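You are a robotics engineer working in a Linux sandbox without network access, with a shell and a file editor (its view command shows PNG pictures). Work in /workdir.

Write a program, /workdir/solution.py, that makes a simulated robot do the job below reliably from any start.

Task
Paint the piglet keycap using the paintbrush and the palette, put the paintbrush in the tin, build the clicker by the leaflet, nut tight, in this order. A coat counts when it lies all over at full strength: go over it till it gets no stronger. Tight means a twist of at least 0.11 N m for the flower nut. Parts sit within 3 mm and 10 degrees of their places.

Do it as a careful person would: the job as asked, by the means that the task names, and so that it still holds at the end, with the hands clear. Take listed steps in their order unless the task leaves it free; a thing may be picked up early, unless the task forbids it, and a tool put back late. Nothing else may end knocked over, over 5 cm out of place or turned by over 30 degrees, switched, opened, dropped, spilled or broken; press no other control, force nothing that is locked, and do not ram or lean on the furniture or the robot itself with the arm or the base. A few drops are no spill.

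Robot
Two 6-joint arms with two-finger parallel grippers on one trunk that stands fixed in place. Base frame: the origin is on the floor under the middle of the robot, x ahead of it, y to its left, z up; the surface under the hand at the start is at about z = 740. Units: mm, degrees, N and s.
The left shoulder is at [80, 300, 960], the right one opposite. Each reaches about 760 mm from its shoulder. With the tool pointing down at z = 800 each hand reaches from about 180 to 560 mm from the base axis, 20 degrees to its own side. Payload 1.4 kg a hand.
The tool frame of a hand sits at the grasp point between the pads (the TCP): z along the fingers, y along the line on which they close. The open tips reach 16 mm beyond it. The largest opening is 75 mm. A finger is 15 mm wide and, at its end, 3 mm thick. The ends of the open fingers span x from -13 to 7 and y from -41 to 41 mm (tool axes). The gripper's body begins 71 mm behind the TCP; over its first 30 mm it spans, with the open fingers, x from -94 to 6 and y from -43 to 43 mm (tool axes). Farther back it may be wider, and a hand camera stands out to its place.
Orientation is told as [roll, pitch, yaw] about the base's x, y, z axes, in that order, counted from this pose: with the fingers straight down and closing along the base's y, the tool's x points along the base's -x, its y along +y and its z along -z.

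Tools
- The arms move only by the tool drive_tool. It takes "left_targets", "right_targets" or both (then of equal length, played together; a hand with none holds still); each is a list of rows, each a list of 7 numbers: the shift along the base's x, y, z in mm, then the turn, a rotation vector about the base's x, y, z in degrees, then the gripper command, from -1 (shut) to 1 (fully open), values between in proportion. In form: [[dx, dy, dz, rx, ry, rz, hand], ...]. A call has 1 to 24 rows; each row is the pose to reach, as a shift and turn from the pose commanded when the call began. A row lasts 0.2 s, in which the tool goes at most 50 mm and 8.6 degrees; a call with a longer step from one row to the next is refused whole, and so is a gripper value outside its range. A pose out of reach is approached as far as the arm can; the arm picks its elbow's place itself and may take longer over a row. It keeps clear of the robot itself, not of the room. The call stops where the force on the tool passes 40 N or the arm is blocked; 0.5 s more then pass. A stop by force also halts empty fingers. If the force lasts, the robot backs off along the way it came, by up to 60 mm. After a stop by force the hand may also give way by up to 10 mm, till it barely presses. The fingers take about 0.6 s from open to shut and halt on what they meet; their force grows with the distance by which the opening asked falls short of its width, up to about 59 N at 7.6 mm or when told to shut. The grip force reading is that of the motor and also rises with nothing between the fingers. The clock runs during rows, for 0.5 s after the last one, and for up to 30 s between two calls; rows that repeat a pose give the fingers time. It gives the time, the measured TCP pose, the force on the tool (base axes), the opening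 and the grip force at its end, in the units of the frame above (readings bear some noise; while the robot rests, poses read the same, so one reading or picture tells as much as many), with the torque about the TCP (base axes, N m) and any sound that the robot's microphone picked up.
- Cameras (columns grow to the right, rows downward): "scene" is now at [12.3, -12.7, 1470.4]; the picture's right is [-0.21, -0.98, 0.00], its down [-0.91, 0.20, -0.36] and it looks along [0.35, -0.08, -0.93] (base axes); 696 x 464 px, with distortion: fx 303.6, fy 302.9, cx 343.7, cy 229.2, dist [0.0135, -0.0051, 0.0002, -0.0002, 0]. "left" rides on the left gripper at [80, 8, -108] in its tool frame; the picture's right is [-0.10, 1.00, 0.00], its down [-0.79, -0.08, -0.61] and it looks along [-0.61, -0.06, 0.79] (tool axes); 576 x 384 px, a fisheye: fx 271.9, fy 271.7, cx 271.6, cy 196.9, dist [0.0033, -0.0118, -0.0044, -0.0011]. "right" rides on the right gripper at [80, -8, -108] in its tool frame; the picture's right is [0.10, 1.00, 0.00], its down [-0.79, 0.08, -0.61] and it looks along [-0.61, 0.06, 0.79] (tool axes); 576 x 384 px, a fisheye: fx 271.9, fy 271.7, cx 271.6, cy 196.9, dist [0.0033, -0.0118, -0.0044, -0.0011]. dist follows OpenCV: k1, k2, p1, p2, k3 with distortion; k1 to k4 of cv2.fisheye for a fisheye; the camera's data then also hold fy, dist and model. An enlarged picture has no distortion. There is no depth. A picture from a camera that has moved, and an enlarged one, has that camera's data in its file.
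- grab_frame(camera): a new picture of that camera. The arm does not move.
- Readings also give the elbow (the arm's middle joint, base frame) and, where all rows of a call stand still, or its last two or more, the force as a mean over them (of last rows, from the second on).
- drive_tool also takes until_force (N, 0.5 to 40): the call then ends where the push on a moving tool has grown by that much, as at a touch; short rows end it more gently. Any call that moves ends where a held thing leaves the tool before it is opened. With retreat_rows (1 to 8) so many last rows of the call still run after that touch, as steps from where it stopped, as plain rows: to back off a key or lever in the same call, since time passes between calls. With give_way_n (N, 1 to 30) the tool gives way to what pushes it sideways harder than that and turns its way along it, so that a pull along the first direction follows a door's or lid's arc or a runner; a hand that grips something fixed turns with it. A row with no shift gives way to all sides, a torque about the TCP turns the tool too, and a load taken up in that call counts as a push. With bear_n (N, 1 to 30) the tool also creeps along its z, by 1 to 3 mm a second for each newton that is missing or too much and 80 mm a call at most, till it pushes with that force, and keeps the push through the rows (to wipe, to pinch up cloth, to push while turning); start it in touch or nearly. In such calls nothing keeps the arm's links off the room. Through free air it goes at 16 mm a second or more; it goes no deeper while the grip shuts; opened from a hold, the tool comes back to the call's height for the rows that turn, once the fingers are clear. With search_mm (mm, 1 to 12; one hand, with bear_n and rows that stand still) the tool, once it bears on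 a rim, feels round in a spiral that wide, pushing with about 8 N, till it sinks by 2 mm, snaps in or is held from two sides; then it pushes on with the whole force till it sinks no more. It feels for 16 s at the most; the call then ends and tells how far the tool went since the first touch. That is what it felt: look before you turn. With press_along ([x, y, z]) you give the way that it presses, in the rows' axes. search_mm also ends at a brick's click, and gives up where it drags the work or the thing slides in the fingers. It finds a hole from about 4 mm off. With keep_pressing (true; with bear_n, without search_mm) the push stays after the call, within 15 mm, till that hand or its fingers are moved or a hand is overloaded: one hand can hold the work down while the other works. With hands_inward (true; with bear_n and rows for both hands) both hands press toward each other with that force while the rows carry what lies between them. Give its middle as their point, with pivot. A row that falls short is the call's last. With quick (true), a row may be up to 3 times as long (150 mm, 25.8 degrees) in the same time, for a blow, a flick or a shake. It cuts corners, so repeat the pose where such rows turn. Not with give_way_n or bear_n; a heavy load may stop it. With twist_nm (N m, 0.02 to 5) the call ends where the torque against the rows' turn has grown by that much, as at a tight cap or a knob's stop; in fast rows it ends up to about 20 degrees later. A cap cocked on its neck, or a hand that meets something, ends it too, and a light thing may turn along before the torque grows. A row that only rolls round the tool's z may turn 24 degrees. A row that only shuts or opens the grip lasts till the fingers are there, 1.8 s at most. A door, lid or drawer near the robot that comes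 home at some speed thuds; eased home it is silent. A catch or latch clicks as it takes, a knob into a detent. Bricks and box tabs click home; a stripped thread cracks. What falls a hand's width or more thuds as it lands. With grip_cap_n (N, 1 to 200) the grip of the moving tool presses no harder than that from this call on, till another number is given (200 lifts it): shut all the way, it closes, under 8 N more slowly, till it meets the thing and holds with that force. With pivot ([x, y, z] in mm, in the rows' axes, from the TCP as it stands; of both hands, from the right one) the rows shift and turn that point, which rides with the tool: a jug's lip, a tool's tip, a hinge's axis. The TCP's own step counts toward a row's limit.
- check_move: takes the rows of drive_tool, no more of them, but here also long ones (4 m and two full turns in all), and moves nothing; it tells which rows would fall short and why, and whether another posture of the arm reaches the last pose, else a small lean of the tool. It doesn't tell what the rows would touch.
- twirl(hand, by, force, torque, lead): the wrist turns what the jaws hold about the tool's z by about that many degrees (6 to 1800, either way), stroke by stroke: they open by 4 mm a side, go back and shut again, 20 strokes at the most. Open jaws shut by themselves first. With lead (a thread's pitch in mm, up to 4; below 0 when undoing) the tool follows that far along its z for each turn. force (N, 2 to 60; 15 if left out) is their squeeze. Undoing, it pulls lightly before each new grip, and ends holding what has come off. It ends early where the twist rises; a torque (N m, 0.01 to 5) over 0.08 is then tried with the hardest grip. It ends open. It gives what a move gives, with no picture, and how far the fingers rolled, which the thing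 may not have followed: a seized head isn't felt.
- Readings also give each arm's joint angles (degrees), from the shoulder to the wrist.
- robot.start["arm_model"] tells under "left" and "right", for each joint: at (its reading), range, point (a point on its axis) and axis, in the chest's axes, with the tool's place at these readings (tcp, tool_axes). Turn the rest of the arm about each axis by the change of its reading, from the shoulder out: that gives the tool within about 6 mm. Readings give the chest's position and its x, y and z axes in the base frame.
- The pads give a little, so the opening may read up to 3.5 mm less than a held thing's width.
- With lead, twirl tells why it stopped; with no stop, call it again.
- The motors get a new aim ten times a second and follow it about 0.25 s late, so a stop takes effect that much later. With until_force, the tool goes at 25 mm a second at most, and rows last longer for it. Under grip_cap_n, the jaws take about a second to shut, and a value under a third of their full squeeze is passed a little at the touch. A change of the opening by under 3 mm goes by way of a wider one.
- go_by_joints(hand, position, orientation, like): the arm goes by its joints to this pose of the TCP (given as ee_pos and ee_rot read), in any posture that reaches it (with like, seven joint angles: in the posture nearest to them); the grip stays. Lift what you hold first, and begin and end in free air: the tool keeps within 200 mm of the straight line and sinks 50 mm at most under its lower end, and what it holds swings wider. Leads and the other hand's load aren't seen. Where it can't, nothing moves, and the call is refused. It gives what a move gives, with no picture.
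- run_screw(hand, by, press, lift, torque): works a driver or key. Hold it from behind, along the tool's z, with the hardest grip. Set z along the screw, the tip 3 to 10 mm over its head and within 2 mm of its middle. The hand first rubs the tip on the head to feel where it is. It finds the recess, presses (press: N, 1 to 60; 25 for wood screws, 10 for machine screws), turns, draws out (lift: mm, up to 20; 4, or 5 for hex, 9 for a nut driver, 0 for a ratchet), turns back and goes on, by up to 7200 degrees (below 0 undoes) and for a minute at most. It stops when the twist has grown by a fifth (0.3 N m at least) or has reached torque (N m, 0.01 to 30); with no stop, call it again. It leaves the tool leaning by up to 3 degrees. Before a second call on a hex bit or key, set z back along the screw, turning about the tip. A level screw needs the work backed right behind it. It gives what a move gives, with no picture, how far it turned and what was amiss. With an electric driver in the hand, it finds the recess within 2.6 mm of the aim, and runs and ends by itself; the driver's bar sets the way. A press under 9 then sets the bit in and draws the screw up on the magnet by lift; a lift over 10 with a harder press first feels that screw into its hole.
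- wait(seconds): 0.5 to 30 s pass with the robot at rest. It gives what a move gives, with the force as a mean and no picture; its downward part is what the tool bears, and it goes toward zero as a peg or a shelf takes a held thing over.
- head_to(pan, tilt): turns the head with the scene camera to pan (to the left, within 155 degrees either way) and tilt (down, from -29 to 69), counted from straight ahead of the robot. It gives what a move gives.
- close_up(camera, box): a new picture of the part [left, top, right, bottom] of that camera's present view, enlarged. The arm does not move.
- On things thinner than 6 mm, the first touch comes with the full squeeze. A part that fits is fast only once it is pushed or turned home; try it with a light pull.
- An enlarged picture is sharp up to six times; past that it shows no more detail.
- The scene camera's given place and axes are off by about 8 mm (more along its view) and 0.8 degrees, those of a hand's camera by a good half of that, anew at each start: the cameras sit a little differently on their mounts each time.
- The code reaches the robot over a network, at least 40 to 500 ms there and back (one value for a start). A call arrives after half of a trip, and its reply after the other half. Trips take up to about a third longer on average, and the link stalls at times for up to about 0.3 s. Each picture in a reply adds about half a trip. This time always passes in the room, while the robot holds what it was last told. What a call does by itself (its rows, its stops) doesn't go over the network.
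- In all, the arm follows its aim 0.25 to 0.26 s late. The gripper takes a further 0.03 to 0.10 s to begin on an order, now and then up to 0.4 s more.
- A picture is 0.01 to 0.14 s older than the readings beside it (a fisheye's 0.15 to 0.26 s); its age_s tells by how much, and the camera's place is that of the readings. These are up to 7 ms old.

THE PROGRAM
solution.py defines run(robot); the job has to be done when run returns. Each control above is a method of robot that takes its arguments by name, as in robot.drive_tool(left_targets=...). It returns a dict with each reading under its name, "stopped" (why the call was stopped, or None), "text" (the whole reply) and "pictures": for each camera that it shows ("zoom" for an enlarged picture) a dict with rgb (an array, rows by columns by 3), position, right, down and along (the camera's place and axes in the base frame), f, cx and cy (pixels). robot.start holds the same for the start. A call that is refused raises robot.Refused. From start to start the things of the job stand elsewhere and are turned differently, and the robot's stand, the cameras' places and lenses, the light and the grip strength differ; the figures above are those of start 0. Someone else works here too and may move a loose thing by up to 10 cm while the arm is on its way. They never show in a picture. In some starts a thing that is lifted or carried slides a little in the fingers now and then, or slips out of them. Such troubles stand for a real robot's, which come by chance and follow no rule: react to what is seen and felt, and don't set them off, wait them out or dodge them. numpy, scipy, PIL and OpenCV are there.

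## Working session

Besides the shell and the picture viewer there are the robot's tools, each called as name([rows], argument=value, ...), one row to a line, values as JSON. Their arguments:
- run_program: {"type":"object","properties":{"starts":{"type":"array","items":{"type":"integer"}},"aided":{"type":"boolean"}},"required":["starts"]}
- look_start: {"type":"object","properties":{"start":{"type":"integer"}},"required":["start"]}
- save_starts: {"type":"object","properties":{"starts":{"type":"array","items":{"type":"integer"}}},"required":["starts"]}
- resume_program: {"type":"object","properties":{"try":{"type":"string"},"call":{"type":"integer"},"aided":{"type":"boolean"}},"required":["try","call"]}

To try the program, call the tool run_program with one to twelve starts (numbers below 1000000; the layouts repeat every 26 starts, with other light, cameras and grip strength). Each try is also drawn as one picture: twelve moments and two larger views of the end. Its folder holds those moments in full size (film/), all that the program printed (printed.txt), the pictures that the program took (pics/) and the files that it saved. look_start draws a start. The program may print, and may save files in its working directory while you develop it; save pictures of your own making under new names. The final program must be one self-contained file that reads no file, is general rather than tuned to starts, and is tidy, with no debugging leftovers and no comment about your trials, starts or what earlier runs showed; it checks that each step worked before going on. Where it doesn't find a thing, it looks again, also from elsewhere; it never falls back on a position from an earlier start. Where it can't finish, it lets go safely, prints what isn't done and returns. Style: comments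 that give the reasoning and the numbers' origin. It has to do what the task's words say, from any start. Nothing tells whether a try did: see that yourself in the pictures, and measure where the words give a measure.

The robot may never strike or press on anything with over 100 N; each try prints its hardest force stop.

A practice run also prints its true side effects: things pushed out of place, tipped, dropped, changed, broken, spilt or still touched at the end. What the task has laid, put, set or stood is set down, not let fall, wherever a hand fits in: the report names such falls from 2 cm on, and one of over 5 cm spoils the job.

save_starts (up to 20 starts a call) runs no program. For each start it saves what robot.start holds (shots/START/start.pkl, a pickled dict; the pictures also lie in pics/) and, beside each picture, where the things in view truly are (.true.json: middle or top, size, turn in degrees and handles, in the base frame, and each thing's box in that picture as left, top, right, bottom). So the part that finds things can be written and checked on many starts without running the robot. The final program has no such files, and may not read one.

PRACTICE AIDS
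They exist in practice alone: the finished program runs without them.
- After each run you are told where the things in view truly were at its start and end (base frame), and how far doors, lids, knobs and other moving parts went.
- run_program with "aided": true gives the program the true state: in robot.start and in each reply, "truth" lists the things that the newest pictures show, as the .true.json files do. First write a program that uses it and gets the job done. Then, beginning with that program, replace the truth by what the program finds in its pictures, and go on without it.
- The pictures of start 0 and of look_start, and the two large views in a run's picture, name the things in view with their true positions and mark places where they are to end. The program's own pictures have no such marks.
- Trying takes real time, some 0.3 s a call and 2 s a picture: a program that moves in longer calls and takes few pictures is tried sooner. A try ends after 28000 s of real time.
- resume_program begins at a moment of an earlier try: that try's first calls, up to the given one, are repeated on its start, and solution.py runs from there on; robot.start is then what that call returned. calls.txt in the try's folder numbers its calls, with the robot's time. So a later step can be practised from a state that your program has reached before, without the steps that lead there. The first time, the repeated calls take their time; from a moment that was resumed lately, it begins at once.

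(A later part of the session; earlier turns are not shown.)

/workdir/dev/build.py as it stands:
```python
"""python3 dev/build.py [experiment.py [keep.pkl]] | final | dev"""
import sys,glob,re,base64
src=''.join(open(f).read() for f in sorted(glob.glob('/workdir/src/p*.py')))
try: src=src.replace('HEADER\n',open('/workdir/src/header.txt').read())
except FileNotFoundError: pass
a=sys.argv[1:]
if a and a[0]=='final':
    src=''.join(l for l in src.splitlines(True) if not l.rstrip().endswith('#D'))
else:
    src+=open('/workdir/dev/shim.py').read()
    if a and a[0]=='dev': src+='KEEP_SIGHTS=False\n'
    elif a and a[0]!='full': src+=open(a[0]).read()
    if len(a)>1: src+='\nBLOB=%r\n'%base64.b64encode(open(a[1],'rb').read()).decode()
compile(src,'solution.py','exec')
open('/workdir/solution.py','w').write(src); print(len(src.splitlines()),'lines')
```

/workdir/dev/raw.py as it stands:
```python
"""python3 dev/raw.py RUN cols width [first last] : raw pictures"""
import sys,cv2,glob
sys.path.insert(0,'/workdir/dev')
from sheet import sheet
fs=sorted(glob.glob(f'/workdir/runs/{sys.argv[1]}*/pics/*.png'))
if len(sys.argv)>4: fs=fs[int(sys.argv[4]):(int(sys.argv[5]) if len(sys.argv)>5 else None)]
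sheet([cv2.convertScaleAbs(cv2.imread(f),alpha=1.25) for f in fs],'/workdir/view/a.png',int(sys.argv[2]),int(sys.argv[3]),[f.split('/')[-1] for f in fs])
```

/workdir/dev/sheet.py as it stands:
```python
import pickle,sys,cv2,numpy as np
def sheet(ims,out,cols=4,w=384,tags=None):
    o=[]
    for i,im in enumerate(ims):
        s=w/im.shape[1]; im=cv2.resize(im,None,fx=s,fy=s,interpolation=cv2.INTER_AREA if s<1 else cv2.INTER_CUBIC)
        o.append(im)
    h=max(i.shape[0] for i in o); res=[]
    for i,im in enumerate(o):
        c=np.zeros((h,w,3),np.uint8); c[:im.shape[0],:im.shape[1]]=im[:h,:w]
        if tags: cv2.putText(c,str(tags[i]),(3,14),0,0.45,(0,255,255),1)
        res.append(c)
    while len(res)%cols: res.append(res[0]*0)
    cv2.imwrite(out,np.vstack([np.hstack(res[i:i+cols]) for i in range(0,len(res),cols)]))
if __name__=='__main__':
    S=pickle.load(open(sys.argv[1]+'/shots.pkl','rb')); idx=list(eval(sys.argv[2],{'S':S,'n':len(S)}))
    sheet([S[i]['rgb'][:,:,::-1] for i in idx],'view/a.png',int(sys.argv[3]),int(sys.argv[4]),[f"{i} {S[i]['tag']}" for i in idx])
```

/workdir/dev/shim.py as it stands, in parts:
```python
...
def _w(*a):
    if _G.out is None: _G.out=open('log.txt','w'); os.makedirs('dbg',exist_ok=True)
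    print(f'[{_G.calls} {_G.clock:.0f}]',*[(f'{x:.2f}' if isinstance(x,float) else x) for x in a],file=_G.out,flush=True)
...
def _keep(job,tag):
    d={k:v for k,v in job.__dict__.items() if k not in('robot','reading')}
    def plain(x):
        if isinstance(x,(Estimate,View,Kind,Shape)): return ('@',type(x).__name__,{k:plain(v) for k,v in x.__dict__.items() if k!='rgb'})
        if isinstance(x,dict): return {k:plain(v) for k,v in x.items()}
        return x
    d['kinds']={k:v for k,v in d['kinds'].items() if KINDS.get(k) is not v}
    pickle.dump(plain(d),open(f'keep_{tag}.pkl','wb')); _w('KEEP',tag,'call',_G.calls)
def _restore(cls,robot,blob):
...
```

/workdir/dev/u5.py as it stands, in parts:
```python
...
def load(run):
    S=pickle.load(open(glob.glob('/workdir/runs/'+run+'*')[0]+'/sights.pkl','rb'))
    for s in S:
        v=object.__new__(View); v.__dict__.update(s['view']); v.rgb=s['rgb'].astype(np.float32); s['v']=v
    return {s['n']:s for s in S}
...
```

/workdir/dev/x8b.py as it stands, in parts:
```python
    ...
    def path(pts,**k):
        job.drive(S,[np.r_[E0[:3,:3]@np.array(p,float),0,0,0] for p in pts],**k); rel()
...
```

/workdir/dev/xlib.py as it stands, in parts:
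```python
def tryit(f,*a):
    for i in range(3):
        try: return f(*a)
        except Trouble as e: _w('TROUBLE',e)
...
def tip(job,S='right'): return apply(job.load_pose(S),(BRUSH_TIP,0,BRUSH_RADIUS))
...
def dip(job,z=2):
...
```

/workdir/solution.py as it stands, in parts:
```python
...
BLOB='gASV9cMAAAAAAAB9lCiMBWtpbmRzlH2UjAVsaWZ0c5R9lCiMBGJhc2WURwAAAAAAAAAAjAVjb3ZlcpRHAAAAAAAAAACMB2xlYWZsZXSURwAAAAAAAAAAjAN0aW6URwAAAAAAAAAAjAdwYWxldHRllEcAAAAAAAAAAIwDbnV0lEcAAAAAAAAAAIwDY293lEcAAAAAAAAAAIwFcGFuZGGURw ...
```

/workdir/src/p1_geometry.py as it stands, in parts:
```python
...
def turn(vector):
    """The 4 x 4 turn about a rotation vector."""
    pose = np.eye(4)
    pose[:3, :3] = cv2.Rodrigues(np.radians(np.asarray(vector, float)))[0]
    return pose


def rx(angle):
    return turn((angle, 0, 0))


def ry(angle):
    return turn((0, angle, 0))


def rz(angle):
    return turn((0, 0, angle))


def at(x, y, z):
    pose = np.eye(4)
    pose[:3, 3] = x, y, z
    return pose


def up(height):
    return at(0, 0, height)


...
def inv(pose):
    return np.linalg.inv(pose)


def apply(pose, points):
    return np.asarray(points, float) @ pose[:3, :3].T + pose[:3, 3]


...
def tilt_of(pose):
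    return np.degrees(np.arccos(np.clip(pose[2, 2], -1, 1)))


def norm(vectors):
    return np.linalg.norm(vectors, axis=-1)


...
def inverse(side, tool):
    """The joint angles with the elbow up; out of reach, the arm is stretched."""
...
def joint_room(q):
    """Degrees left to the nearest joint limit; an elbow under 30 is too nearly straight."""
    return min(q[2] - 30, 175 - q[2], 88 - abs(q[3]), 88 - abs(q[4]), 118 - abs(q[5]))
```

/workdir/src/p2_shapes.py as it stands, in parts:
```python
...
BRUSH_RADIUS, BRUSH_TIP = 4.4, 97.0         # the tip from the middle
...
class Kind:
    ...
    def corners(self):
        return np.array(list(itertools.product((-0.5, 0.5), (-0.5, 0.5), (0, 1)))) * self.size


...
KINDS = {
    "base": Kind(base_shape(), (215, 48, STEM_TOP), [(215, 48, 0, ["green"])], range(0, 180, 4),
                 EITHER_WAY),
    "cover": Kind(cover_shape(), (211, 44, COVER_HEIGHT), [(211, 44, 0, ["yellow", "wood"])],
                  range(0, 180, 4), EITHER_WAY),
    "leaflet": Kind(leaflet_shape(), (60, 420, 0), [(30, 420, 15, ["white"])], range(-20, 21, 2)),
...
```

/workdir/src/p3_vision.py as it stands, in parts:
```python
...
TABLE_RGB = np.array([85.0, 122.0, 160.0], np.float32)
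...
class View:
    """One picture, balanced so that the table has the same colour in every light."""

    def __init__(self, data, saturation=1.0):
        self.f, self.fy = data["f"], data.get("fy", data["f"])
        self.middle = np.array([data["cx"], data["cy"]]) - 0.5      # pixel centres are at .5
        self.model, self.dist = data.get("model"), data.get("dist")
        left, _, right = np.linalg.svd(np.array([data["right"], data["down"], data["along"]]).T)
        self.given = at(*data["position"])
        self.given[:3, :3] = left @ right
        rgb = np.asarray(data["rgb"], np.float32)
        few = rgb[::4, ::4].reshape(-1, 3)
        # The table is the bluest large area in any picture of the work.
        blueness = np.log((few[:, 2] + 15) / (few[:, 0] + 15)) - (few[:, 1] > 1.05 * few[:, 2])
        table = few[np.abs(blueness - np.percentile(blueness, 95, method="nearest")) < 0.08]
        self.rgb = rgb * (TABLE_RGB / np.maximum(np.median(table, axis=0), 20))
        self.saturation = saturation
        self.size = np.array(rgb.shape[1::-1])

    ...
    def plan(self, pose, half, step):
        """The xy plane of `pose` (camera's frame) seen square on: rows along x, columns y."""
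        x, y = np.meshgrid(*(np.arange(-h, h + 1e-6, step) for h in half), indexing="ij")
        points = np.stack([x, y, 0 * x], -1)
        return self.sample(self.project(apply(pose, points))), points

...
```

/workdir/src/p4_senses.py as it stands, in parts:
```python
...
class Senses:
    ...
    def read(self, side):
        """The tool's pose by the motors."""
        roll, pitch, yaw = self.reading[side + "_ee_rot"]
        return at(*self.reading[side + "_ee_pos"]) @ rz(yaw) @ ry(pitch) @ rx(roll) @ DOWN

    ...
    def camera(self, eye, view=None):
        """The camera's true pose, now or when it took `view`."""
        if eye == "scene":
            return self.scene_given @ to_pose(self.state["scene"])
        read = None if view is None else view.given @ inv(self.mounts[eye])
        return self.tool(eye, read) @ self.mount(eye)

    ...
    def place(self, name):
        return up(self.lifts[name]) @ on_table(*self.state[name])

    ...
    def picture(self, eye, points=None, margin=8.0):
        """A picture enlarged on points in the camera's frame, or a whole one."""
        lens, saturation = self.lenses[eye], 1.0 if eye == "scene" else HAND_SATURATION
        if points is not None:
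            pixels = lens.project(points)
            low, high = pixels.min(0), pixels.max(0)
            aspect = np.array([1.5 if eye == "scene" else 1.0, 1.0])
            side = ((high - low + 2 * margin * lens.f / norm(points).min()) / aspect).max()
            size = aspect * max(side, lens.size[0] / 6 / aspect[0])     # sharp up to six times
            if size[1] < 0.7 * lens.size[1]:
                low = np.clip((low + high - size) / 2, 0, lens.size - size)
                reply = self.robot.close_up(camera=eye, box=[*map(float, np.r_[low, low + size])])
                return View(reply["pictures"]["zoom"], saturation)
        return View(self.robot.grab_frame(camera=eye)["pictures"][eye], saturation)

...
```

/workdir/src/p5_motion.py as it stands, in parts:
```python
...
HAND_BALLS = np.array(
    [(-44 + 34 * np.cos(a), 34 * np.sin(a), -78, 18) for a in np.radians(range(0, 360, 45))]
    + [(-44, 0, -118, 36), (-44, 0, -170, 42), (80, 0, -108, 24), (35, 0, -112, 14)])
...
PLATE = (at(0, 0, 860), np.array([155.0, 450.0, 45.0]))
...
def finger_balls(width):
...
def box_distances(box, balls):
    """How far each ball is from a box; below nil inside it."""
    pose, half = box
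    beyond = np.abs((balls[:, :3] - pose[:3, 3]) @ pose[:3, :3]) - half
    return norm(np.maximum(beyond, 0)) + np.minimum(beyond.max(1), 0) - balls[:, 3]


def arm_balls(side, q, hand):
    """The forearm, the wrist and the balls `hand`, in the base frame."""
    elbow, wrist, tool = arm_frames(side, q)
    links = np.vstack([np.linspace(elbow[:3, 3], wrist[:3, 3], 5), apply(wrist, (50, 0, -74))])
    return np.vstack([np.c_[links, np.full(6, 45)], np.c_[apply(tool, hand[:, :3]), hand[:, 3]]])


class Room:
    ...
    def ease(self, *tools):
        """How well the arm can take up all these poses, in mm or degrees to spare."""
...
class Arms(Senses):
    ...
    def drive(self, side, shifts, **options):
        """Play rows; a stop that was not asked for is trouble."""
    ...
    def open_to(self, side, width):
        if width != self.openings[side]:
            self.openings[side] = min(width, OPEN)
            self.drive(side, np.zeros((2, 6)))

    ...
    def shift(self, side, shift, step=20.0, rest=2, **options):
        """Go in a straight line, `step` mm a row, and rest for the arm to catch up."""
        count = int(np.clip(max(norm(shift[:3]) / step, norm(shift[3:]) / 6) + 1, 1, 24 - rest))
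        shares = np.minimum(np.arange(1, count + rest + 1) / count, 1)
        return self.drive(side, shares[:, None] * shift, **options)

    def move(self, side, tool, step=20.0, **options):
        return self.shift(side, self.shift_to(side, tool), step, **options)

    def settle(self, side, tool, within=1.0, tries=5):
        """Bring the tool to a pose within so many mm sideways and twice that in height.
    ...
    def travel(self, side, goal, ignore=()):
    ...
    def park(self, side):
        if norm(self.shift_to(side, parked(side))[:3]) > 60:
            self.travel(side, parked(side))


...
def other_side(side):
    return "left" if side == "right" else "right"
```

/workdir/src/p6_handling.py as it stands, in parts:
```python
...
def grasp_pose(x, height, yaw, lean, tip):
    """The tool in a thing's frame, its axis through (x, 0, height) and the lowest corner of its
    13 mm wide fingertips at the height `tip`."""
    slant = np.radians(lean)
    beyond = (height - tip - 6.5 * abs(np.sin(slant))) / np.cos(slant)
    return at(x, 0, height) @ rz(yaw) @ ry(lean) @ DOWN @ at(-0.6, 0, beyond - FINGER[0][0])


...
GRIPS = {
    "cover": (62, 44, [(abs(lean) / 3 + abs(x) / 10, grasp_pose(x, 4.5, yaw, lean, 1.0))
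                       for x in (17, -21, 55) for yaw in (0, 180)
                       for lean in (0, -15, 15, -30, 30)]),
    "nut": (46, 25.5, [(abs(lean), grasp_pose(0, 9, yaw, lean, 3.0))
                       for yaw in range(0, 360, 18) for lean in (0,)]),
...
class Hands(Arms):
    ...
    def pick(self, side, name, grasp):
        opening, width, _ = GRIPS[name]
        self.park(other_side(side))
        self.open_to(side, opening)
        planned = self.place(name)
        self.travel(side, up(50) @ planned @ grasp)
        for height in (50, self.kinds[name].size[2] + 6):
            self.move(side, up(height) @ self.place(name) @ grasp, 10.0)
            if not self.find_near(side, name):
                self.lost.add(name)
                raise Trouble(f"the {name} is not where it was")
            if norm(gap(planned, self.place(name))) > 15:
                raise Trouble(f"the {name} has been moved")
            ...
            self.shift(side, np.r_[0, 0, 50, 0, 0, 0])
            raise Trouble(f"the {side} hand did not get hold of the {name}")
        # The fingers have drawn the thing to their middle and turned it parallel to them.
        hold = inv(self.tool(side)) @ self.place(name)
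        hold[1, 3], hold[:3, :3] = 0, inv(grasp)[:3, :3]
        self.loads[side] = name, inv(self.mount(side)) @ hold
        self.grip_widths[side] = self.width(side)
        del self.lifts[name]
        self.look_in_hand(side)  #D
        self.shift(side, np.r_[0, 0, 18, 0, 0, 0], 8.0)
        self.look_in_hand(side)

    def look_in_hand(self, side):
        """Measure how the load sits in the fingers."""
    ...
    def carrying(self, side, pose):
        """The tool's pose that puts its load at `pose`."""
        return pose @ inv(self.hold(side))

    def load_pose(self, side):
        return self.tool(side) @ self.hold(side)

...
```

View /workdir/view/a.png

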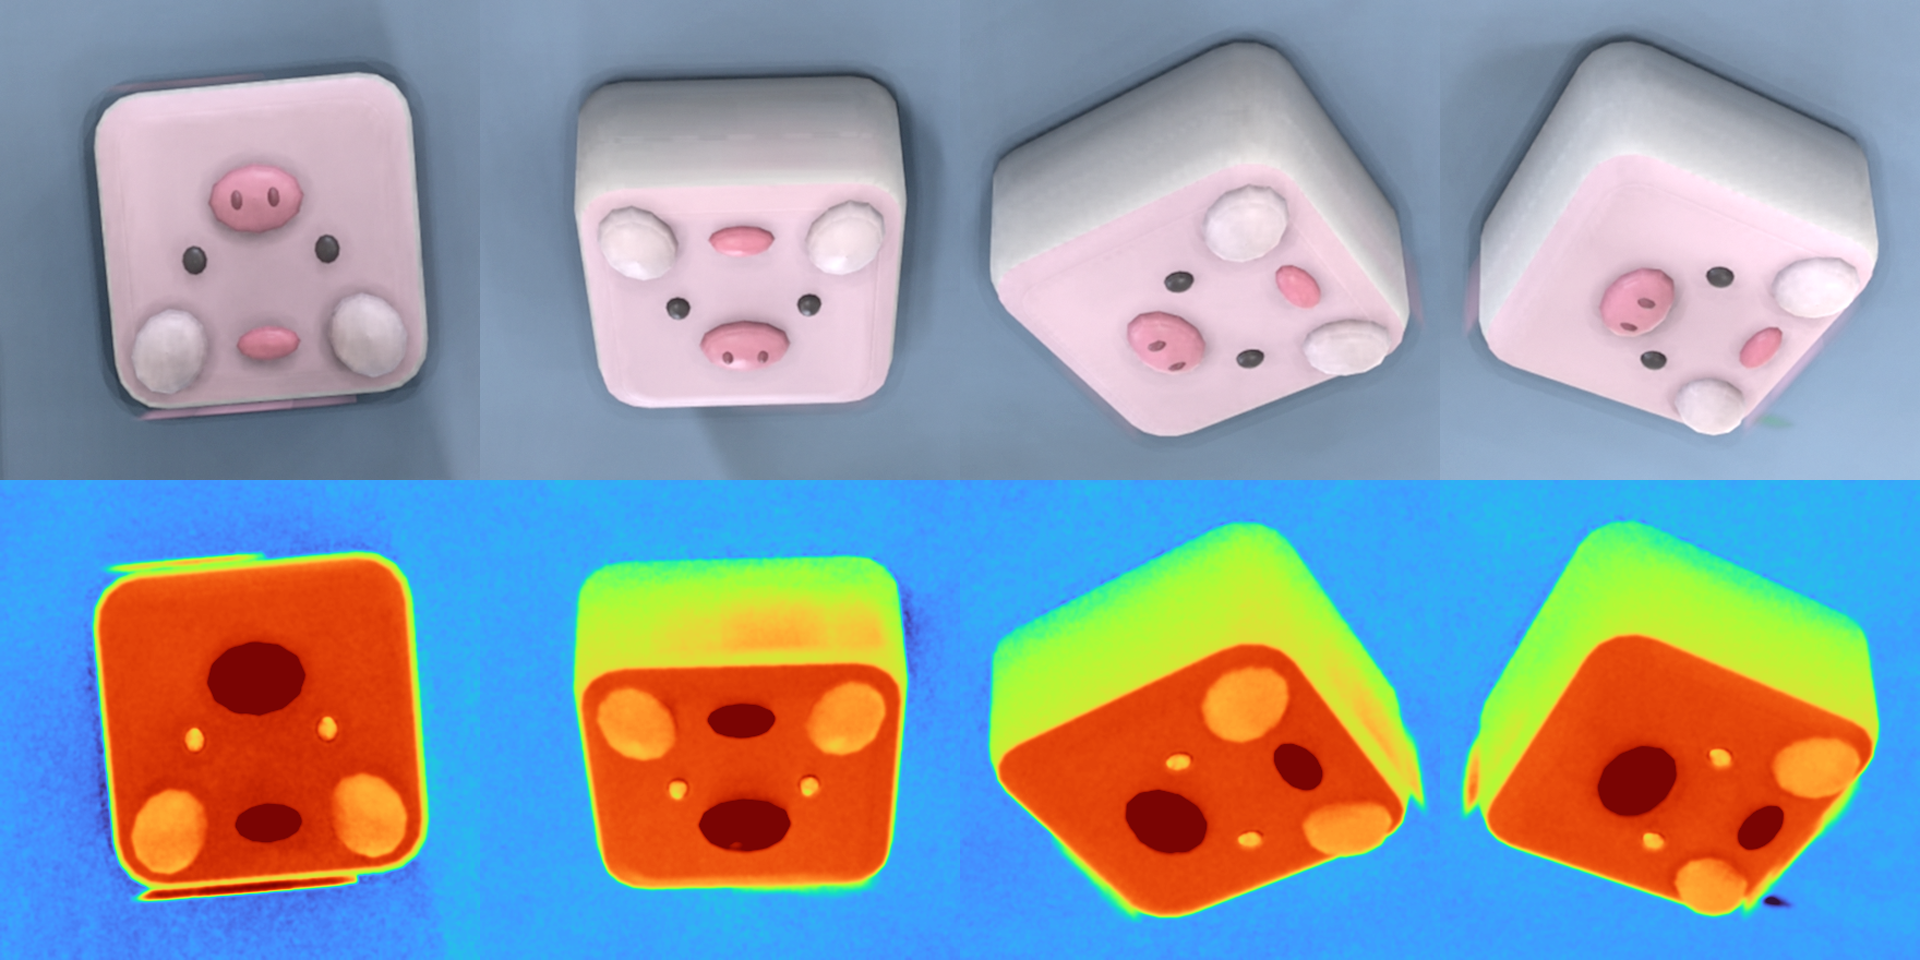

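```bash
cd /workdir && cat dev/u7.py && cat > dev/u8.py <<'E'
from v import *
from scipy.optimize import minimize
def brush_at(tip,az,inc,roll=0): return at(*tip)@rz(az)@ry(inc)@rx(roll)@at(-BRUSH_TIP,0,-BRUSH_RADIUS)
GB=GRIPS['brush'][2][0][1]
WALL=at(-14.5,0,6.75)@ry(-90)
hb=np.vstack([HAND_BALLS,finger_balls(8)[::3],np.c_[apply(inv(GB),[(x,0,4.4) for x in range(-100,50,15)]),np.full(10,4)]])
hl=np.vstack([HAND_BALLS,finger_balls(29)[::3]])
def ev(p,lean,show=False):
    E=at(*p[:3])@turn(p[3:6]); L=E@grasp_pose(3,7,0,lean,2); W=E@WALL
    Rt=W@turn((p[6],p[7],0))@rz(p[8])@brush_at((0,0,0),0,90)@GB
    ql,qr=inverse('left',L),inverse('right',Rt)
    a,b=arm_balls('left',ql,hl),arm_balls('right',qr,hb)
    ap=(norm(a[:,None,:3]-b[:,:3])-a[:,3:]-b[:,3]).min()
    pl=min(box_distances(PLATE,a).min(),box_distances(PLATE,b).min())
    low=min((a[:,2]-a[:,3]).min(),(b[:,2]-b[:,3]).min())-780
    far=470-max((a[:,0]+a[:,3]).max(),(b[:,0]+b[:,3]).max())
    off=norm(p[6:8]); m=min(joint_room(ql),joint_room(qr),ap-10,pl-10,low,far+20,22)
    if show: print(np.round(p),'ql',ql.round(),'qr',qr.round(),'apart',round(ap),'plate',round(pl),'low',round(low),'far',round(far),'off',round(off),'n',W[:3,2],'capz',E[:3,2])
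    return -m+off/4+tilt_of(E)/15+abs(ql[2]-110)/30+abs(qr[2]-110)/30
rng=np.random.default_rng(0)
for lean in (0,-15):
  res=[]
  for i in range(14):
    p=np.r_[330,20,880,rng.normal(0,15,2),70,rng.normal(0,10,2),rng.uniform(-180,180)]
    r=minimize(ev,p,args=(lean,),method='Nelder-Mead',options=dict(maxfev=1500,initial_simplex=np.vstack([p,p+np.eye(9)*25]))); res.append((r.fun,r.x))
  for f,p in sorted(res,key=lambda r:r[0])[:5]: print(round(f,1),end=' '); ev(p,lean,True)
E
time python3 dev/u8.py
```

```text
from v import *
from scipy.optimize import minimize
def brush_at(tip,az,inc,roll=0): return at(*tip)@rz(az)@ry(inc)@rx(roll)@at(-BRUSH_TIP,0,-BRUSH_RADIUS)
GB=GRIPS['brush'][2][0][1]
boxes=[PLATE,(up(300),np.array([2000,2000,490.])),(at(800,0,900),np.array([300,600,300.]))]
def cost(p,leans=(25,35),show=False):
    C=at(*p[:3])@turn(p[3:6]); worst=99; out=[]
    for lean in leans:
        L=C@grasp_pose(4,7,0,lean,2); ql=inverse('left',L)
        balls=arm_balls('left',ql,np.vstack([HAND_BALLS,finger_balls(29)[30::3]]))
        rl=Room('left',29,boxes,None); rr=Room('right',8,boxes,balls,load=apply(inv(GB),[(-100,0,4),(-70,0,4),(-40,0,4)]))
        e=[rl.ease(L)]+[rr.ease(C@brush_at((x,y,13.5),p[6],p[7],p[8])@GB) for x,y in((13,13),(13,-13))]
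        qr=inverse('right',C@brush_at((0,0,13.5),p[6],p[7],p[8])@GB)
        worst=min(worst,*e); out.append((e,ql,qr))
    if show: print(p,*out[-1],'normal',C[:3,2],sep='\n  ')
    return -min(worst,28)+max(0,105-ql[2])/8+max(0,105-qr[2])/8+abs(p[6])/15+max(0,70-p[7])/5+max(0,p[7]-90)
rng=np.random.default_rng(int(sys.argv[1])); P=[]
for i in range(1500):
    p=np.r_[rng.uniform(260,420),rng.uniform(-60,60),rng.uniform(830,930),to_six(turn(np.r_[rng.normal(0,30,2),0])@rz(rng.uniform(30,150)))[3:],0,rng.uniform(55,85),rng.uniform(-180,180)]
    P.append((cost(p,(30,)),p))
P.sort(key=lambda a:a[0])
for c,p in P[:4]:
    r=minimize(cost,p,method='Nelder-Mead',options=dict(maxfev=700,initial_simplex=np.vstack([p,p+np.eye(9)*12]))); print(round(r.fun,1)); cost(r.x,show=True)
-19.1 [297. 108. 988. -25.  29.  77.  -0.  -0.  82.] ql [-10.  -1. 114.  66. -36.  91.] qr [ 73. -10. 122.  19. -56. -96.] apart 76 plate 127 low 202 far 55 off 0 n [-0.14 -0.8   0.58] capz [0.09 0.58 0.81]
-18.6 [356.  27. 945. -24.  16.  66.  -0.  -0.  76.] ql [-26.  14. 102.  50. -24.  96.] qr [ 65. -16. 150. -14. -62. -96.] apart 76 plate 74 low 160 far 8 off 0 n [-0.38 -0.82  0.42] capz [-0.01  0.46  0.89]
-18.2 [324.  65. 869. -20.  35.  77.   0.   0.  83.] ql [-17.  22. 117.  44. -37.  96.] qr [ 63.  -6. 144.  -7. -46. -94.] apart 76 plate 32 low 85 far 9 off 0 n [-0.11 -0.8   0.59] capz [0.21 0.56 0.8 ]
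-18.0 [ 318.   61.  905.  -32.   18.   44.   -0.    0. -113.] ql [-19.  14. 116.  41. -35.  68.] qr [ 36.  -7. 153. -23.  66.  96.] apart 76 plate 69 low 117 far 16 off 0 n [-0.68 -0.57  0.46] capz [0.07 0.58 0.81]
-17.9 [363.  53. 856. -23.  16.  71.  -1.   3.  75.] ql [-21.  21. 115.  34. -24.  96.] qr [ 63.   6. 153. -35. -57. -96.] apart 76 plate 32 low 72 far 2 off 3 n [-0.31 -0.85  0.42] capz [-0.    0.44  0.9 ]
-18.4 [345.  43. 912. -29.  29.  66.   0.  -0.  81.] ql [-25.  14. 108.  48. -22.  96.] qr [ 69.  -8. 140.   1. -64. -96.] apart 59 plate 50 low 128 far 14 off 0 n [-0.33 -0.72  0.61] capz [0.11 0.61 0.78]
-18.3 [314.  66. 900. -22.  33.  70.  -0.   0.  88.] ql [-23.  13. 111.  54. -22.  96.] qr [ 72.  -7. 141.  -1. -61. -96.] apart 63 plate 34 low 118 far 27 off 0 n [-0.23 -0.76  0.61] capz [0.2  0.57 0.8 ]
-18.2 [360.  26. 871. -31.  28.  63.   0.   0.  79.] ql [-26.  21. 110.  37. -23.  95.] qr [ 67.  -2. 145. -10. -66. -96.] apart 57 plate 32 low 86 far 2 off 0 n [-0.37 -0.69  0.62] capz [0.1  0.63 0.77]
-18.0 [326.  31. 881. -27.  40.  67.  -0.   0.  86.] ql [-24.  21. 110.  47. -30.  96.] qr [ 68.  -8. 138.  10. -59. -96.] apart 63 plate 32 low 98 far 7 off 0 n [-0.22 -0.67  0.71] capz [0.24 0.66 0.71]
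-18.0 [ 319.   41.  875.  -26.   29.   41.    0.    0. -107.] ql [-26.  20. 109.  45. -24.  72.] qr [ 33.  -6. 153. -19.  66.  93.] apart 63 plate 65 low 90 far 11 off 0 n [-0.65 -0.5   0.57] capz [0.27 0.55 0.79]
real	0m30.714s
user	0m30.713s
sys	0m0.068s
```

```bash
cd /workdir && python3 - <<'E'
import re
p='src/p3_vision.py'; s=open(p).read()
s=s.replace('''    """One picture, balanced so that the table has the same colour in every light."""

    def __init__(self, data, saturation=1.0):''','''    """One picture, balanced so that the table has the same colour in every light.

    `usual` is the table's colour in that camera's first picture, for pictures without table.
    """

    def __init__(self, data, saturation=1.0, usual=None):''')
s=s.replace('''        self.rgb = rgb * (TABLE_RGB / np.maximum(np.median(table, axis=0), 20))
''','''        self.table = np.maximum(np.median(table, axis=0), 20)
        if usual is not None:
            change = np.log(self.table / usual)
            if np.ptp(change) > 0.2 or abs(change.mean()) > 0.45:
                self.table = usual
        self.rgb = rgb * (TABLE_RGB / self.table)
''')
open(p,'w').write(s)
p='src/p4_senses.py'; s=open(p).read()
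s=s.replace('''return View(reply["pictures"]["zoom"], saturation)''','''return View(reply["pictures"]["zoom"], saturation, lens.table)''')
s=s.replace('''["pictures"][eye], saturation)''','''["pictures"][eye], saturation, lens.table)''')
open(p,'w').write(s)
p='src/p6_handling.py'; s=open(p).read()
s=s.replace('''        self.park(other_side(side))
        self.open_to(side, opening)
        planned''','''        self.open_to(side, opening)
        planned''')
s=s.replace('''        self.look_in_hand(side)  #D
        self.shift(side, np.r_[0, 0, 18, 0, 0, 0], 8.0)''','''        self.shift(side, np.r_[0, 0, 35, 0, 0, 0], 8.0)''')
open(p,'w').write(s)
E
python3 - <<'E'
import sys; sys.path.insert(0,'/workdir/dev')
from v import *
import json
# table colour in start pictures vs. later pictures
for run in sorted(glob.glob('/workdir/runs/010_*'))[:10]:
    out={}
    for f in sorted(glob.glob(run+'/pics/*.png')):
        d=json.load(open(f[:-4]+'.json')); d['rgb']=cv2.imread(f)[:,:,::-1]
        v=View(d); eye='scene' if d['position'][2]>1300 else 'left' if d['position'][1]>0 else 'right'
        out.setdefault(eye,[]).append(v.table)
    print(run[-2:],*[f'{e} {t[0]} dev {np.log(np.array(t)/t[0]).mean(1).min():.2f} {np.log(np.array(t)/t[0]).mean(1).max():.2f} hue {np.ptp(np.log(np.array(t)/t[0]),axis=1).max():.2f} |' for e,t in out.items()])
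E
cat > dev/x10b.py <<'E'
WALL=at(-14.5,0,6.75)@ry(-90)
EASEL=at(324,65,880)@turn((-20,35,77))
def wall(job,tag):
    g=job.loads['left'][1]; v=job.picture('left',apply(g,KINDS['piglet'].corners()),6)
    job.log(tag,view=v)
def experiment(robot):
    job=_restore(Hands,robot,BLOB); S='right'
    for e in job.lenses: job.lenses[e].table=View(job.robot.grab_frame(camera=e)['pictures'][e]).table
    def take():
        room=job.room('left',47,('piglet',),alone=True); P=job.place('piglet'); G=grasp_pose(3,7,0,-10,2)
        e=[(room.ease(P@rz(y)@G,up(45)@P@rz(y)@G),y) for y in(0,90,180,270)]; _w(e); job.spin=max(e)[1]
        job.pick('left','piglet',rz(job.spin)@G)
    tryit(take)
    job.travel('left',job.carrying('left',at(0,120,0)@EASEL@rz(-job.spin)))
    job.pick(S,'brush',GRIPS['brush'][2][0][1])
    dip(job,4)
    job.travel('left',job.carrying('left',EASEL@rz(-job.spin))); job.settle('left',job.carrying('left',EASEL@rz(-job.spin)),2)
    W=job.load_pose('left')@rz(job.spin)@WALL
    job.travel(S,job.carrying(S,W@rz(83)@brush_at((0,0,50),0,90))); job.move(S,job.carrying(S,W@rz(83)@brush_at((0,0,20),0,90)))
    wall(job,'F'); job.log('left',view=job.picture('left'));job.log('right',view=job.picture('right')); job.log('scene',view=job.picture('scene',apply(inv(job.camera('scene')),[EASEL[:3,3]]),130))
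    _keep(job,'wall')
    def rel(): _w('TIP',apply(inv(job.load_pose('left')@rz(job.spin)@WALL),tip(job)))
    for z in (12,8,5,2,0):
        job.move(S,job.carrying(S,W@rz(83)@brush_at((0,0,z),0,90)),3); rel(); wall(job,'T')
    job.move(S,job.carrying(S,W@rz(83)@brush_at((-10,0,25),0,90))); wall(job,'F')
E
cat dev/xlib.py dev/x10b.py > dev/x10.py && python3 dev/build.py dev/x10.py runs/015*/keep_cal.pkl
```

```text
52 left [ 75.  95. 116.] dev 0.00 0.56 hue 0.46 | right [ 67.  90. 115.] dev 0.00 0.34 hue 0.01 | scene [ 72.  94. 121.] dev 0.00 0.32 hue 0.03 |
55 left [ 83. 108. 137.] dev 0.00 0.47 hue 0.47 | right [ 78.  98. 123.] dev 0.00 0.27 hue 0.02 | scene [ 86. 109. 137.] dev 0.00 0.30 hue 0.03 |
58 left [ 69.  89. 110.] dev -0.37 0.34 hue 0.47 | right [ 68.  88. 108.] dev 0.00 0.32 hue 0.02 | scene [ 71.  96. 121.] dev 0.00 0.25 hue 0.02 |
61 left [ 67.  85. 105.] dev 0.00 0.24 hue 0.03 | right [ 71.  90. 111.] dev 0.00 0.30 hue 0.00 | scene [ 70.  90. 110.] dev 0.00 0.30 hue 0.02 |
62 left [ 65.  88. 112.] dev -0.41 0.00 hue 0.36 | right [ 75.  96. 117.] dev 0.00 0.32 hue 0.02 | scene [ 70.  92. 118.] dev 0.00 0.22 hue 0.02 |
65 left [ 60.  79. 100.] dev 0.00 0.67 hue 0.47 | right [ 68.  89. 112.] dev 0.00 0.39 hue 0.02 | scene [ 79. 102. 126.] dev 0.00 0.28 hue 0.02 |
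67 left [ 75.  93. 105.] dev 0.00 0.10 hue 0.01 | right [ 76.  92. 106.] dev 0.00 0.34 hue 0.01 | scene [ 76.  91. 104.] dev 0.00 0.26 hue 0.02 |
73 left [ 83. 109. 139.] dev -0.04 0.00 hue 0.01 | right [ 72.  93. 116.] dev 0.00 0.21 hue 0.02 | scene [ 67.  87. 110.] dev 0.00 0.22 hue 0.01 |
75 left [ 75.  97. 125.] dev 0.00 0.54 hue 0.46 | right [ 74.  96. 125.] dev 0.00 0.42 hue 0.02 | scene [ 69.  88. 115.] dev 0.00 0.34 hue 0.02 |
76 left [ 81. 101. 125.] dev 0.00 0.41 hue 0.45 | right [ 67.  83. 101.] dev 0.00 0.27 hue 0.03 | scene [ 75.  94. 117.] dev 0.00 0.26 hue 0.02 |
1447 lines
```

resume_program(try="015_start25", call=54, aided=true)

```text
start 25: the program ran to its end; ended at 136 s after 57 calls; force stops 0; side effects: ck piglet is still touched; ck brush is still touched; picture: runs/026_start25/film.png
truly, at the start (base frame, mm): paintbrush middle [385.0, -336.0, 762.0], turned 28.0 degrees; piglet keycap middle [383.0, 106.0, 747.0], turned -23.0 degrees; palette middle [410.0, -93.0, 745.0], turned -26.0 degrees; tin top [267.0, -255.0, 744.0], turned -94.0 degrees; clicker base middle [306.0, 28.0, 759.0], turned -169.0 degrees; clicker cover middle [473.0, 226.0, 744.0], turned -80.0 degrees; flower nut middle [343.0, 368.0, 747.0], turned -42.0 degrees; hen keycap middle [350.0, 240.0, 747.0], turned 10.0 degrees; cow keycap middle [361.0, 183.0, 747.0], turned -88.0 degrees; panda keycap middle [299.0, 140.0, 747.0], turned 128.0 degrees; brush rest middle [387.0, -340.0, 752.0], turned -62.0 degrees; tin middle [267.0, -255.0, 749.0], turned -94.0 degrees; first switch stem middle [383.0, 42.0, 774.0], slid to -0.0 (shut 0.0, open 3.0); second switch stem middle [345.0, 35.0, 774.0], slid to -0.0 (shut 0.0, open 3.0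); third switch stem middle [308.0, 28.0, 774.0], slid to -0.0 (shut 0.0, open 3.0); fourth switch stem middle [271.0, 21.0, 774.0], slid to -0.0 (shut 0.0, open 3.0)
truly, at the end (base frame, mm): paintbrush middle [326.0, -36.0, 966.0], turned 67.0 degrees; piglet keycap middle [330.0, 73.0, 885.0], turned -11.0 degrees; palette middle [410.0, -93.0, 745.0], turned -26.0 degrees; tin top [267.0, -255.0, 744.0], turned -94.0 degrees; clicker base middle [306.0, 28.0, 759.0], turned -169.0 degrees; clicker cover middle [473.0, 226.0, 744.0], turned -80.0 degrees; flower nut middle [343.0, 368.0, 747.0], turned -42.0 degrees; hen keycap middle [350.0, 240.0, 747.0], turned 10.0 degrees; cow keycap middle [361.0, 183.0, 747.0], turned -88.0 degrees; panda keycap middle [299.0, 140.0, 747.0], turned 128.0 degrees; second switch stem middle [345.0, 35.0, 774.0], slid to -0.0 (shut 0.0, open 3.0); third switch stem middle [308.0, 28.0, 774.0], slid to -0.0 (shut 0.0, open 3.0); first switch stem middle [383.0, 42.0, 774.0], slid to -0.0 (shut 0.0, open 3.0); fourth switch stem middle [271.0, 21.0, 774.0], slid to -0.0 (shut 0.0, open 3.0); tin middle [267.0, -255.0, 749.0], turned -94.0 degrees; leaflet middle [635.0, -25.0, 873.0], turned -90.0 degrees
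truly, parts that move: first switch stem slides from 0 (shut) to 3 (open) mm: -0 at the start, -0 to -0 on the way, -0 at the end; second switch stem slides from 0 (shut) to 3 (open) mm: -0 at the start, -0 to -0 on the way, -0 at the end; third switch stem slides from 0 (shut) to 3 (open) mm: -0 at the start, -0 to -0 on the way, -0 at the end; fourth switch stem slides from 0 (shut) to 3 (open) mm: -0 at the start, -0 to -0 on the way, -0 at the end
```

```bash
cd /workdir && grep -v "route\|text:\|   >" runs/026_start25/log.txt | cut -c1-220; python3 dev/raw.py 026 4 480 -10
```

```text
[3 60] [(np.float64(-1.04843874899443), 0), (np.float64(8.002008467880778), 90), (np.float64(-56.99984286568397), 180), (np.float64(-1.0484387489943163), 270)]
[7 66] see left piglet share 0.83 seen 1.00 chi 1 [ 0.11 -0.07  0.17  0.07 -0.3  -0.03] [0.11 0.13 0.28 0.24 0.29 0.17] #1
[9 68] see left piglet share 0.85 seen 1.00 chi 1 [ 0.07  0.16 -0.35 -0.25 -0.14 -0.11] [0.11 0.14 0.27 0.26 0.3  0.19] #2
[11 73] at grasp left piglet [-0.25 -0.48  0.35  0.19 -0.2  -0.2 ] 
[14 76] in hand left piglet 0.82 115 [ 0.02  0.04  0.27  0.32 -0.35 -0.18] [0.06 0.08 0.08 0.15 0.29 0.24] [ -5.37  -0.02 -16.44  -7.89   7.32 -89.91] #3
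[19 84] see right brush share 0.68 seen 1.00 chi 5 [ 0.4  -4.37 -1.13 -0.04  0.01 -0.35] [ 0.42  0.19  2.57 10.14  1.44  0.13] #4
[21 86] see right brush share 0.64 seen 1.00 chi 1 [ 0.26 -0.46 -0.09  0.    0.17  0.19] [ 0.34  0.18  1.89 10.13  1.2   0.14] #5
[23 90] at grasp right brush [-0.56  0.12  0.5   0.12 -0.12  0.07] 
[26 94] in hand right brush 0.80 53 [ 0.7   0.4   0.49 -0.18 -0.94 -0.1 ] [0.26 0.27 1.65 2.96 1.95 0.21] [ 10.39  -0.4   -3.96 -42.1   -0.32 174.95] #6
[29 100] see right palette share 0.91 seen 0.88 chi 1 [ 0.02 -1.26  0.95 -0.16  0.03  0.06] [0.11 0.12 0.29 0.23 0.22 0.13] #7
[32 106] tip [378.69 -81.73 746.99]
[35 111] dipped #8
[42 125] F #9
[43 125] left #10
[44 125] right #11
[45 125] scene #12
[45 125] KEEP wall call 45
[46 127] TIP [ 5.24 -1.27 12.35]
[47 127] T #13
[48 129] TIP [-0.79  0.43  8.37]
[49 129] T #14
[50 131] TIP [ 0.27 -0.78  5.86]
[51 131] T #15
[52 132] TIP [-1.9   0.06  2.87]
[53 132] T #16
[54 134] TIP [-1.86  0.16  2.69]
[55 134] T #17
[57 136] F #18
[57 136] END real 71.18
```

View /workdir/view/a.png

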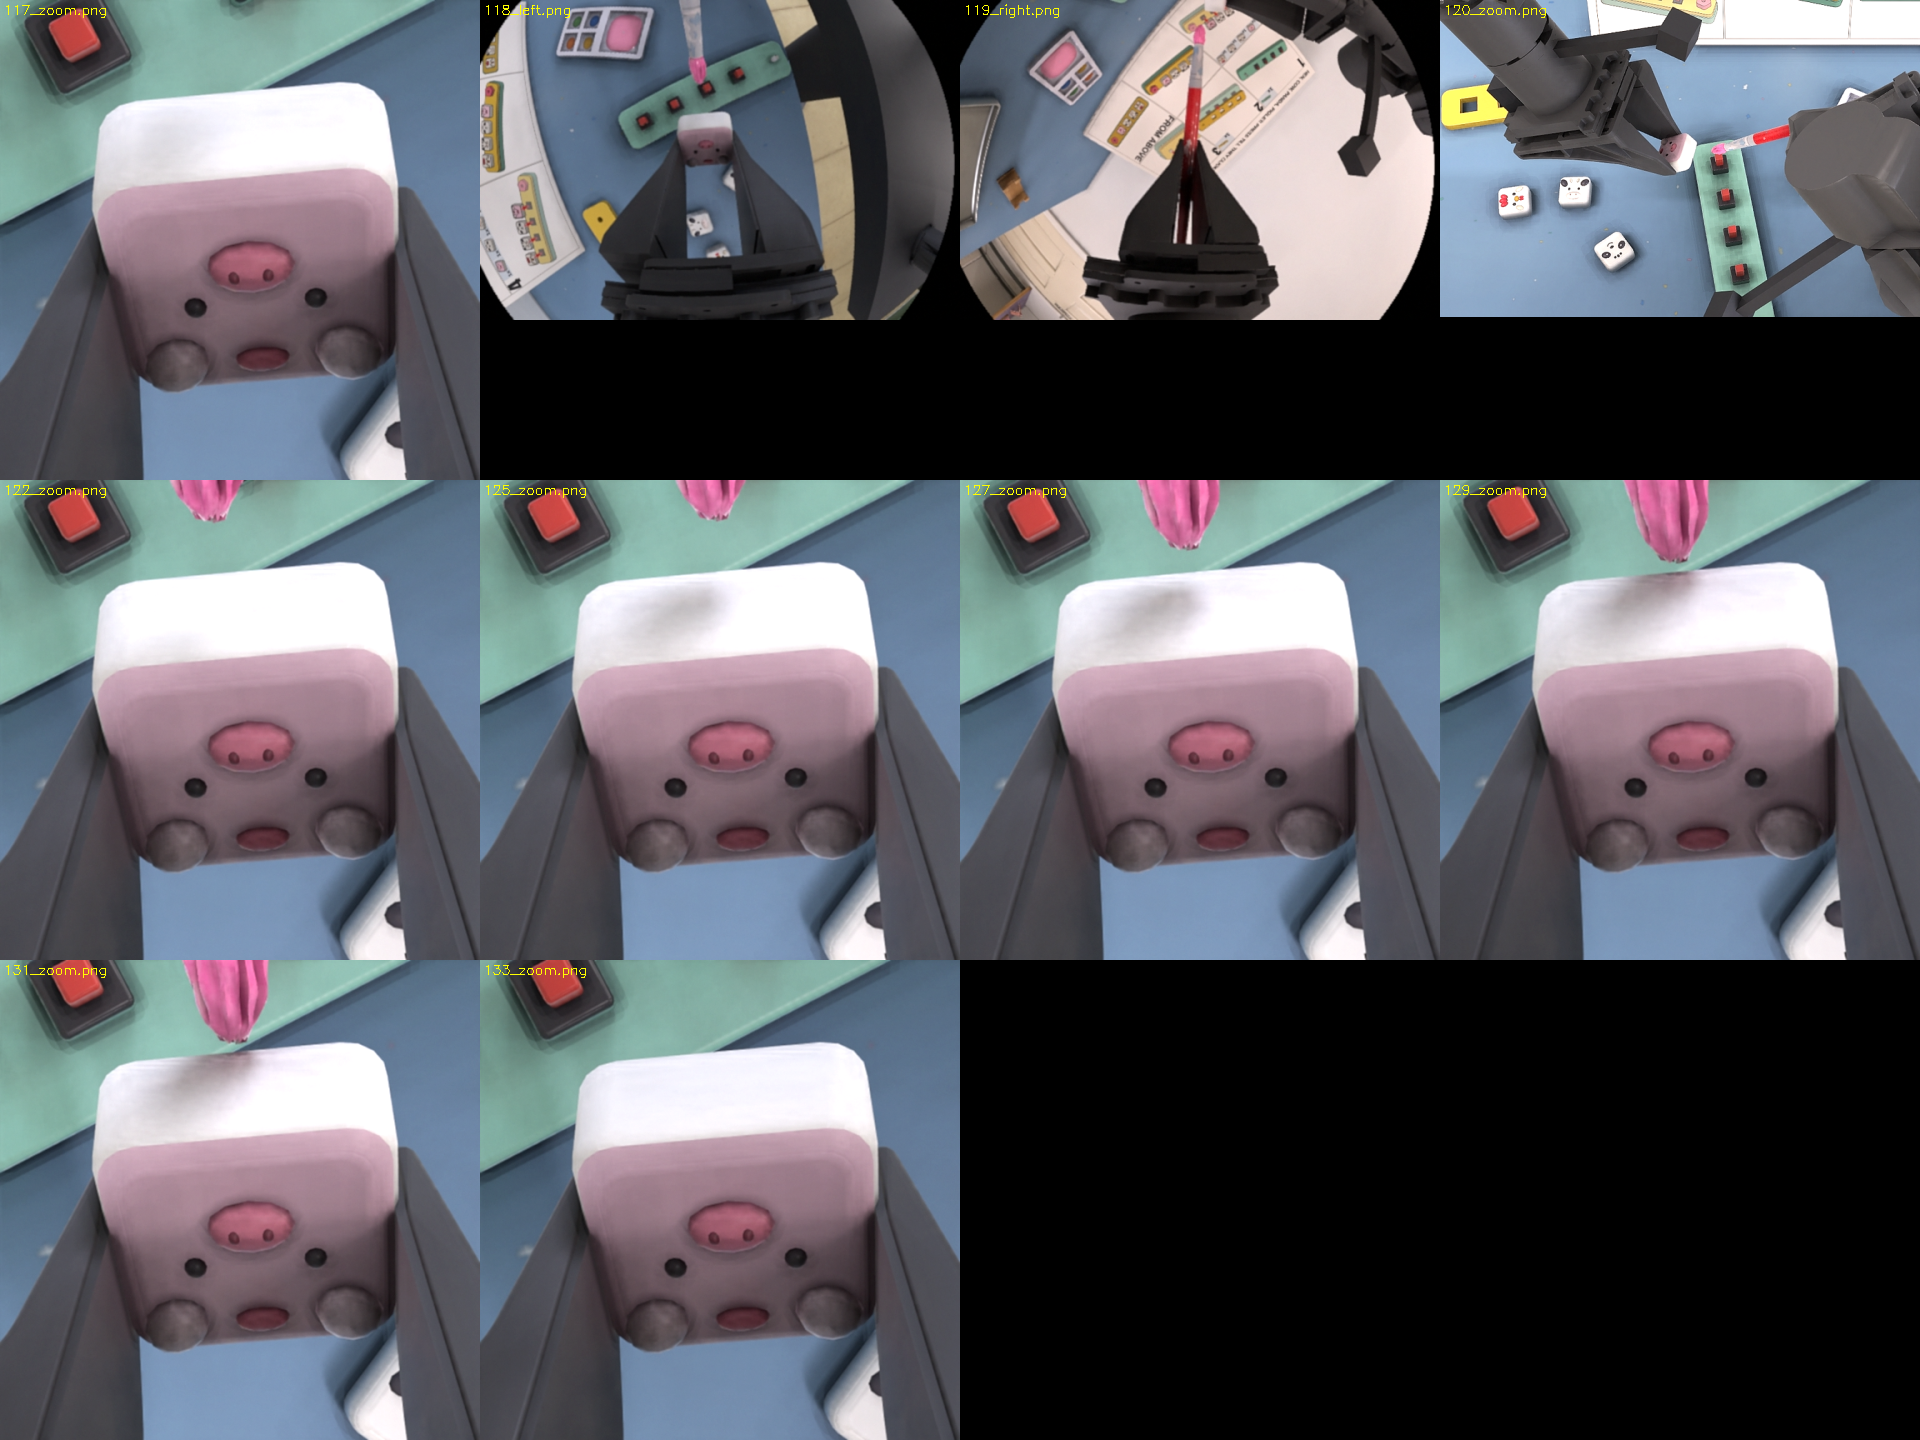

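```bash
cd /workdir && cat >> dev/xlib.py <<'E'
WALL=at(-14.5,0,6.75)@ry(-90)
EASEL=at(324,65,880)@turn((-20,35,77))
def wall(job,tag):
    g=job.loads['left'][1]; v=job.picture('left',apply(g,KINDS['piglet'].corners()),6)
    im,P=v.plan(g@rz(job.spin)@WALL,(9,17),.1); L=np.log((im[...,0]+1)/(im[...,1]+1))
    job.log(tag,view=v)
    for x in(-5,-2.5,0,2.5): _w('     ',np.array([np.median(L[(abs(P[...,0]-x)<1)&(abs(P[...,1]-y)<1)]) for y in range(-12,13,3)]))
E
cat > dev/x11b.py <<'E'
def experiment(robot):
    job=_restore(Hands,robot,BLOB); S='right'
    def Wl(): return job.load_pose('left')@rz(job.spin)@WALL
    W=Wl()
    def rel(): _w('TIP',apply(inv(Wl()),tip(job)),job.reading['right_force'])
    def to(x,y,z,step=4): return job.move(S,job.carrying(S,W@rz(83)@brush_at(apply(rz(-83),(x,y,z)),0,90)),step)
    def path(pts,**k):
        job.drive(S,[np.r_[W[:3,:3]@np.array(p,float),0,0,0] for p in pts],**k); rel()
    wall(job,'F')
    for depth in (0,0,-3,-3,-6,-6):
        to(0,0,12); to(0,0,depth); rel()
        path([(0,13*np.sin(a),0) for a in np.arange(1,25)*np.pi/6])
        to(-8,0,30,10); wall(job,'F'); job.log('tuft',view=job.picture(S,apply(job.loads[S][1],[(80,0,4),(100,0,4)])))
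E
cat dev/xlib.py dev/x11b.py > dev/x11.py && python3 dev/build.py dev/x11.py runs/026*/keep_wall.pkl
```

```text
1442 lines
```

resume_program(try="026_start25", call=99, aided=true)

```text
start 25: the program ran to its end; ended at 196 s after 37 calls; force stops 0; side effects: ck piglet is still touched; ck brush is still touched; picture: runs/027_start25/film.png
truly, at the start (base frame, mm): paintbrush middle [385.0, -336.0, 762.0], turned 28.0 degrees; piglet keycap middle [383.0, 106.0, 747.0], turned -23.0 degrees; palette middle [410.0, -93.0, 745.0], turned -26.0 degrees; tin top [267.0, -255.0, 744.0], turned -94.0 degrees; clicker base middle [306.0, 28.0, 759.0], turned -169.0 degrees; clicker cover middle [473.0, 226.0, 744.0], turned -80.0 degrees; flower nut middle [343.0, 368.0, 747.0], turned -42.0 degrees; hen keycap middle [350.0, 240.0, 747.0], turned 10.0 degrees; cow keycap middle [361.0, 183.0, 747.0], turned -88.0 degrees; panda keycap middle [299.0, 140.0, 747.0], turned 128.0 degrees; brush rest middle [387.0, -340.0, 752.0], turned -62.0 degrees; tin middle [267.0, -255.0, 749.0], turned -94.0 degrees; first switch stem middle [383.0, 42.0, 774.0], slid to -0.0 (shut 0.0, open 3.0); second switch stem middle [345.0, 35.0, 774.0], slid to -0.0 (shut 0.0, open 3.0); third switch stem middle [308.0, 28.0, 774.0], slid to -0.0 (shut 0.0, open 3.0); fourth switch stem middle [271.0, 21.0, 774.0], slid to -0.0 (shut 0.0, open 3.0)
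truly, at the end (base frame, mm): paintbrush middle [310.0, -43.0, 962.0], turned 67.0 degrees; piglet keycap middle [332.0, 76.0, 883.0], turned -11.0 degrees; palette middle [410.0, -93.0, 745.0], turned -26.0 degrees; tin top [267.0, -255.0, 744.0], turned -94.0 degrees; clicker base middle [306.0, 28.0, 759.0], turned -169.0 degrees; clicker cover middle [473.0, 226.0, 744.0], turned -80.0 degrees; flower nut middle [343.0, 368.0, 747.0], turned -42.0 degrees; hen keycap middle [350.0, 240.0, 747.0], turned 10.0 degrees; cow keycap middle [361.0, 183.0, 747.0], turned -88.0 degrees; panda keycap middle [299.0, 140.0, 747.0], turned 128.0 degrees; second switch stem middle [345.0, 35.0, 774.0], slid to -0.0 (shut 0.0, open 3.0); third switch stem middle [308.0, 28.0, 774.0], slid to -0.0 (shut 0.0, open 3.0); first switch stem middle [383.0, 42.0, 774.0], slid to -0.0 (shut 0.0, open 3.0); fourth switch stem middle [271.0, 21.0, 774.0], slid to -0.0 (shut 0.0, open 3.0); tin middle [267.0, -255.0, 749.0], turned -94.0 degrees; leaflet middle [635.0, -25.0, 873.0], turned -90.0 degrees
truly, parts that move: first switch stem slides from 0 (shut) to 3 (open) mm: -0 at the start, -0 to -0 on the way, -0 at the end; second switch stem slides from 0 (shut) to 3 (open) mm: -0 at the start, -0 to -0 on the way, -0 at the end; third switch stem slides from 0 (shut) to 3 (open) mm: -0 at the start, -0 to -0 on the way, -0 at the end; fourth switch stem slides from 0 (shut) to 3 (open) mm: -0 at the start, -0 to -0 on the way, -0 at the end
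```

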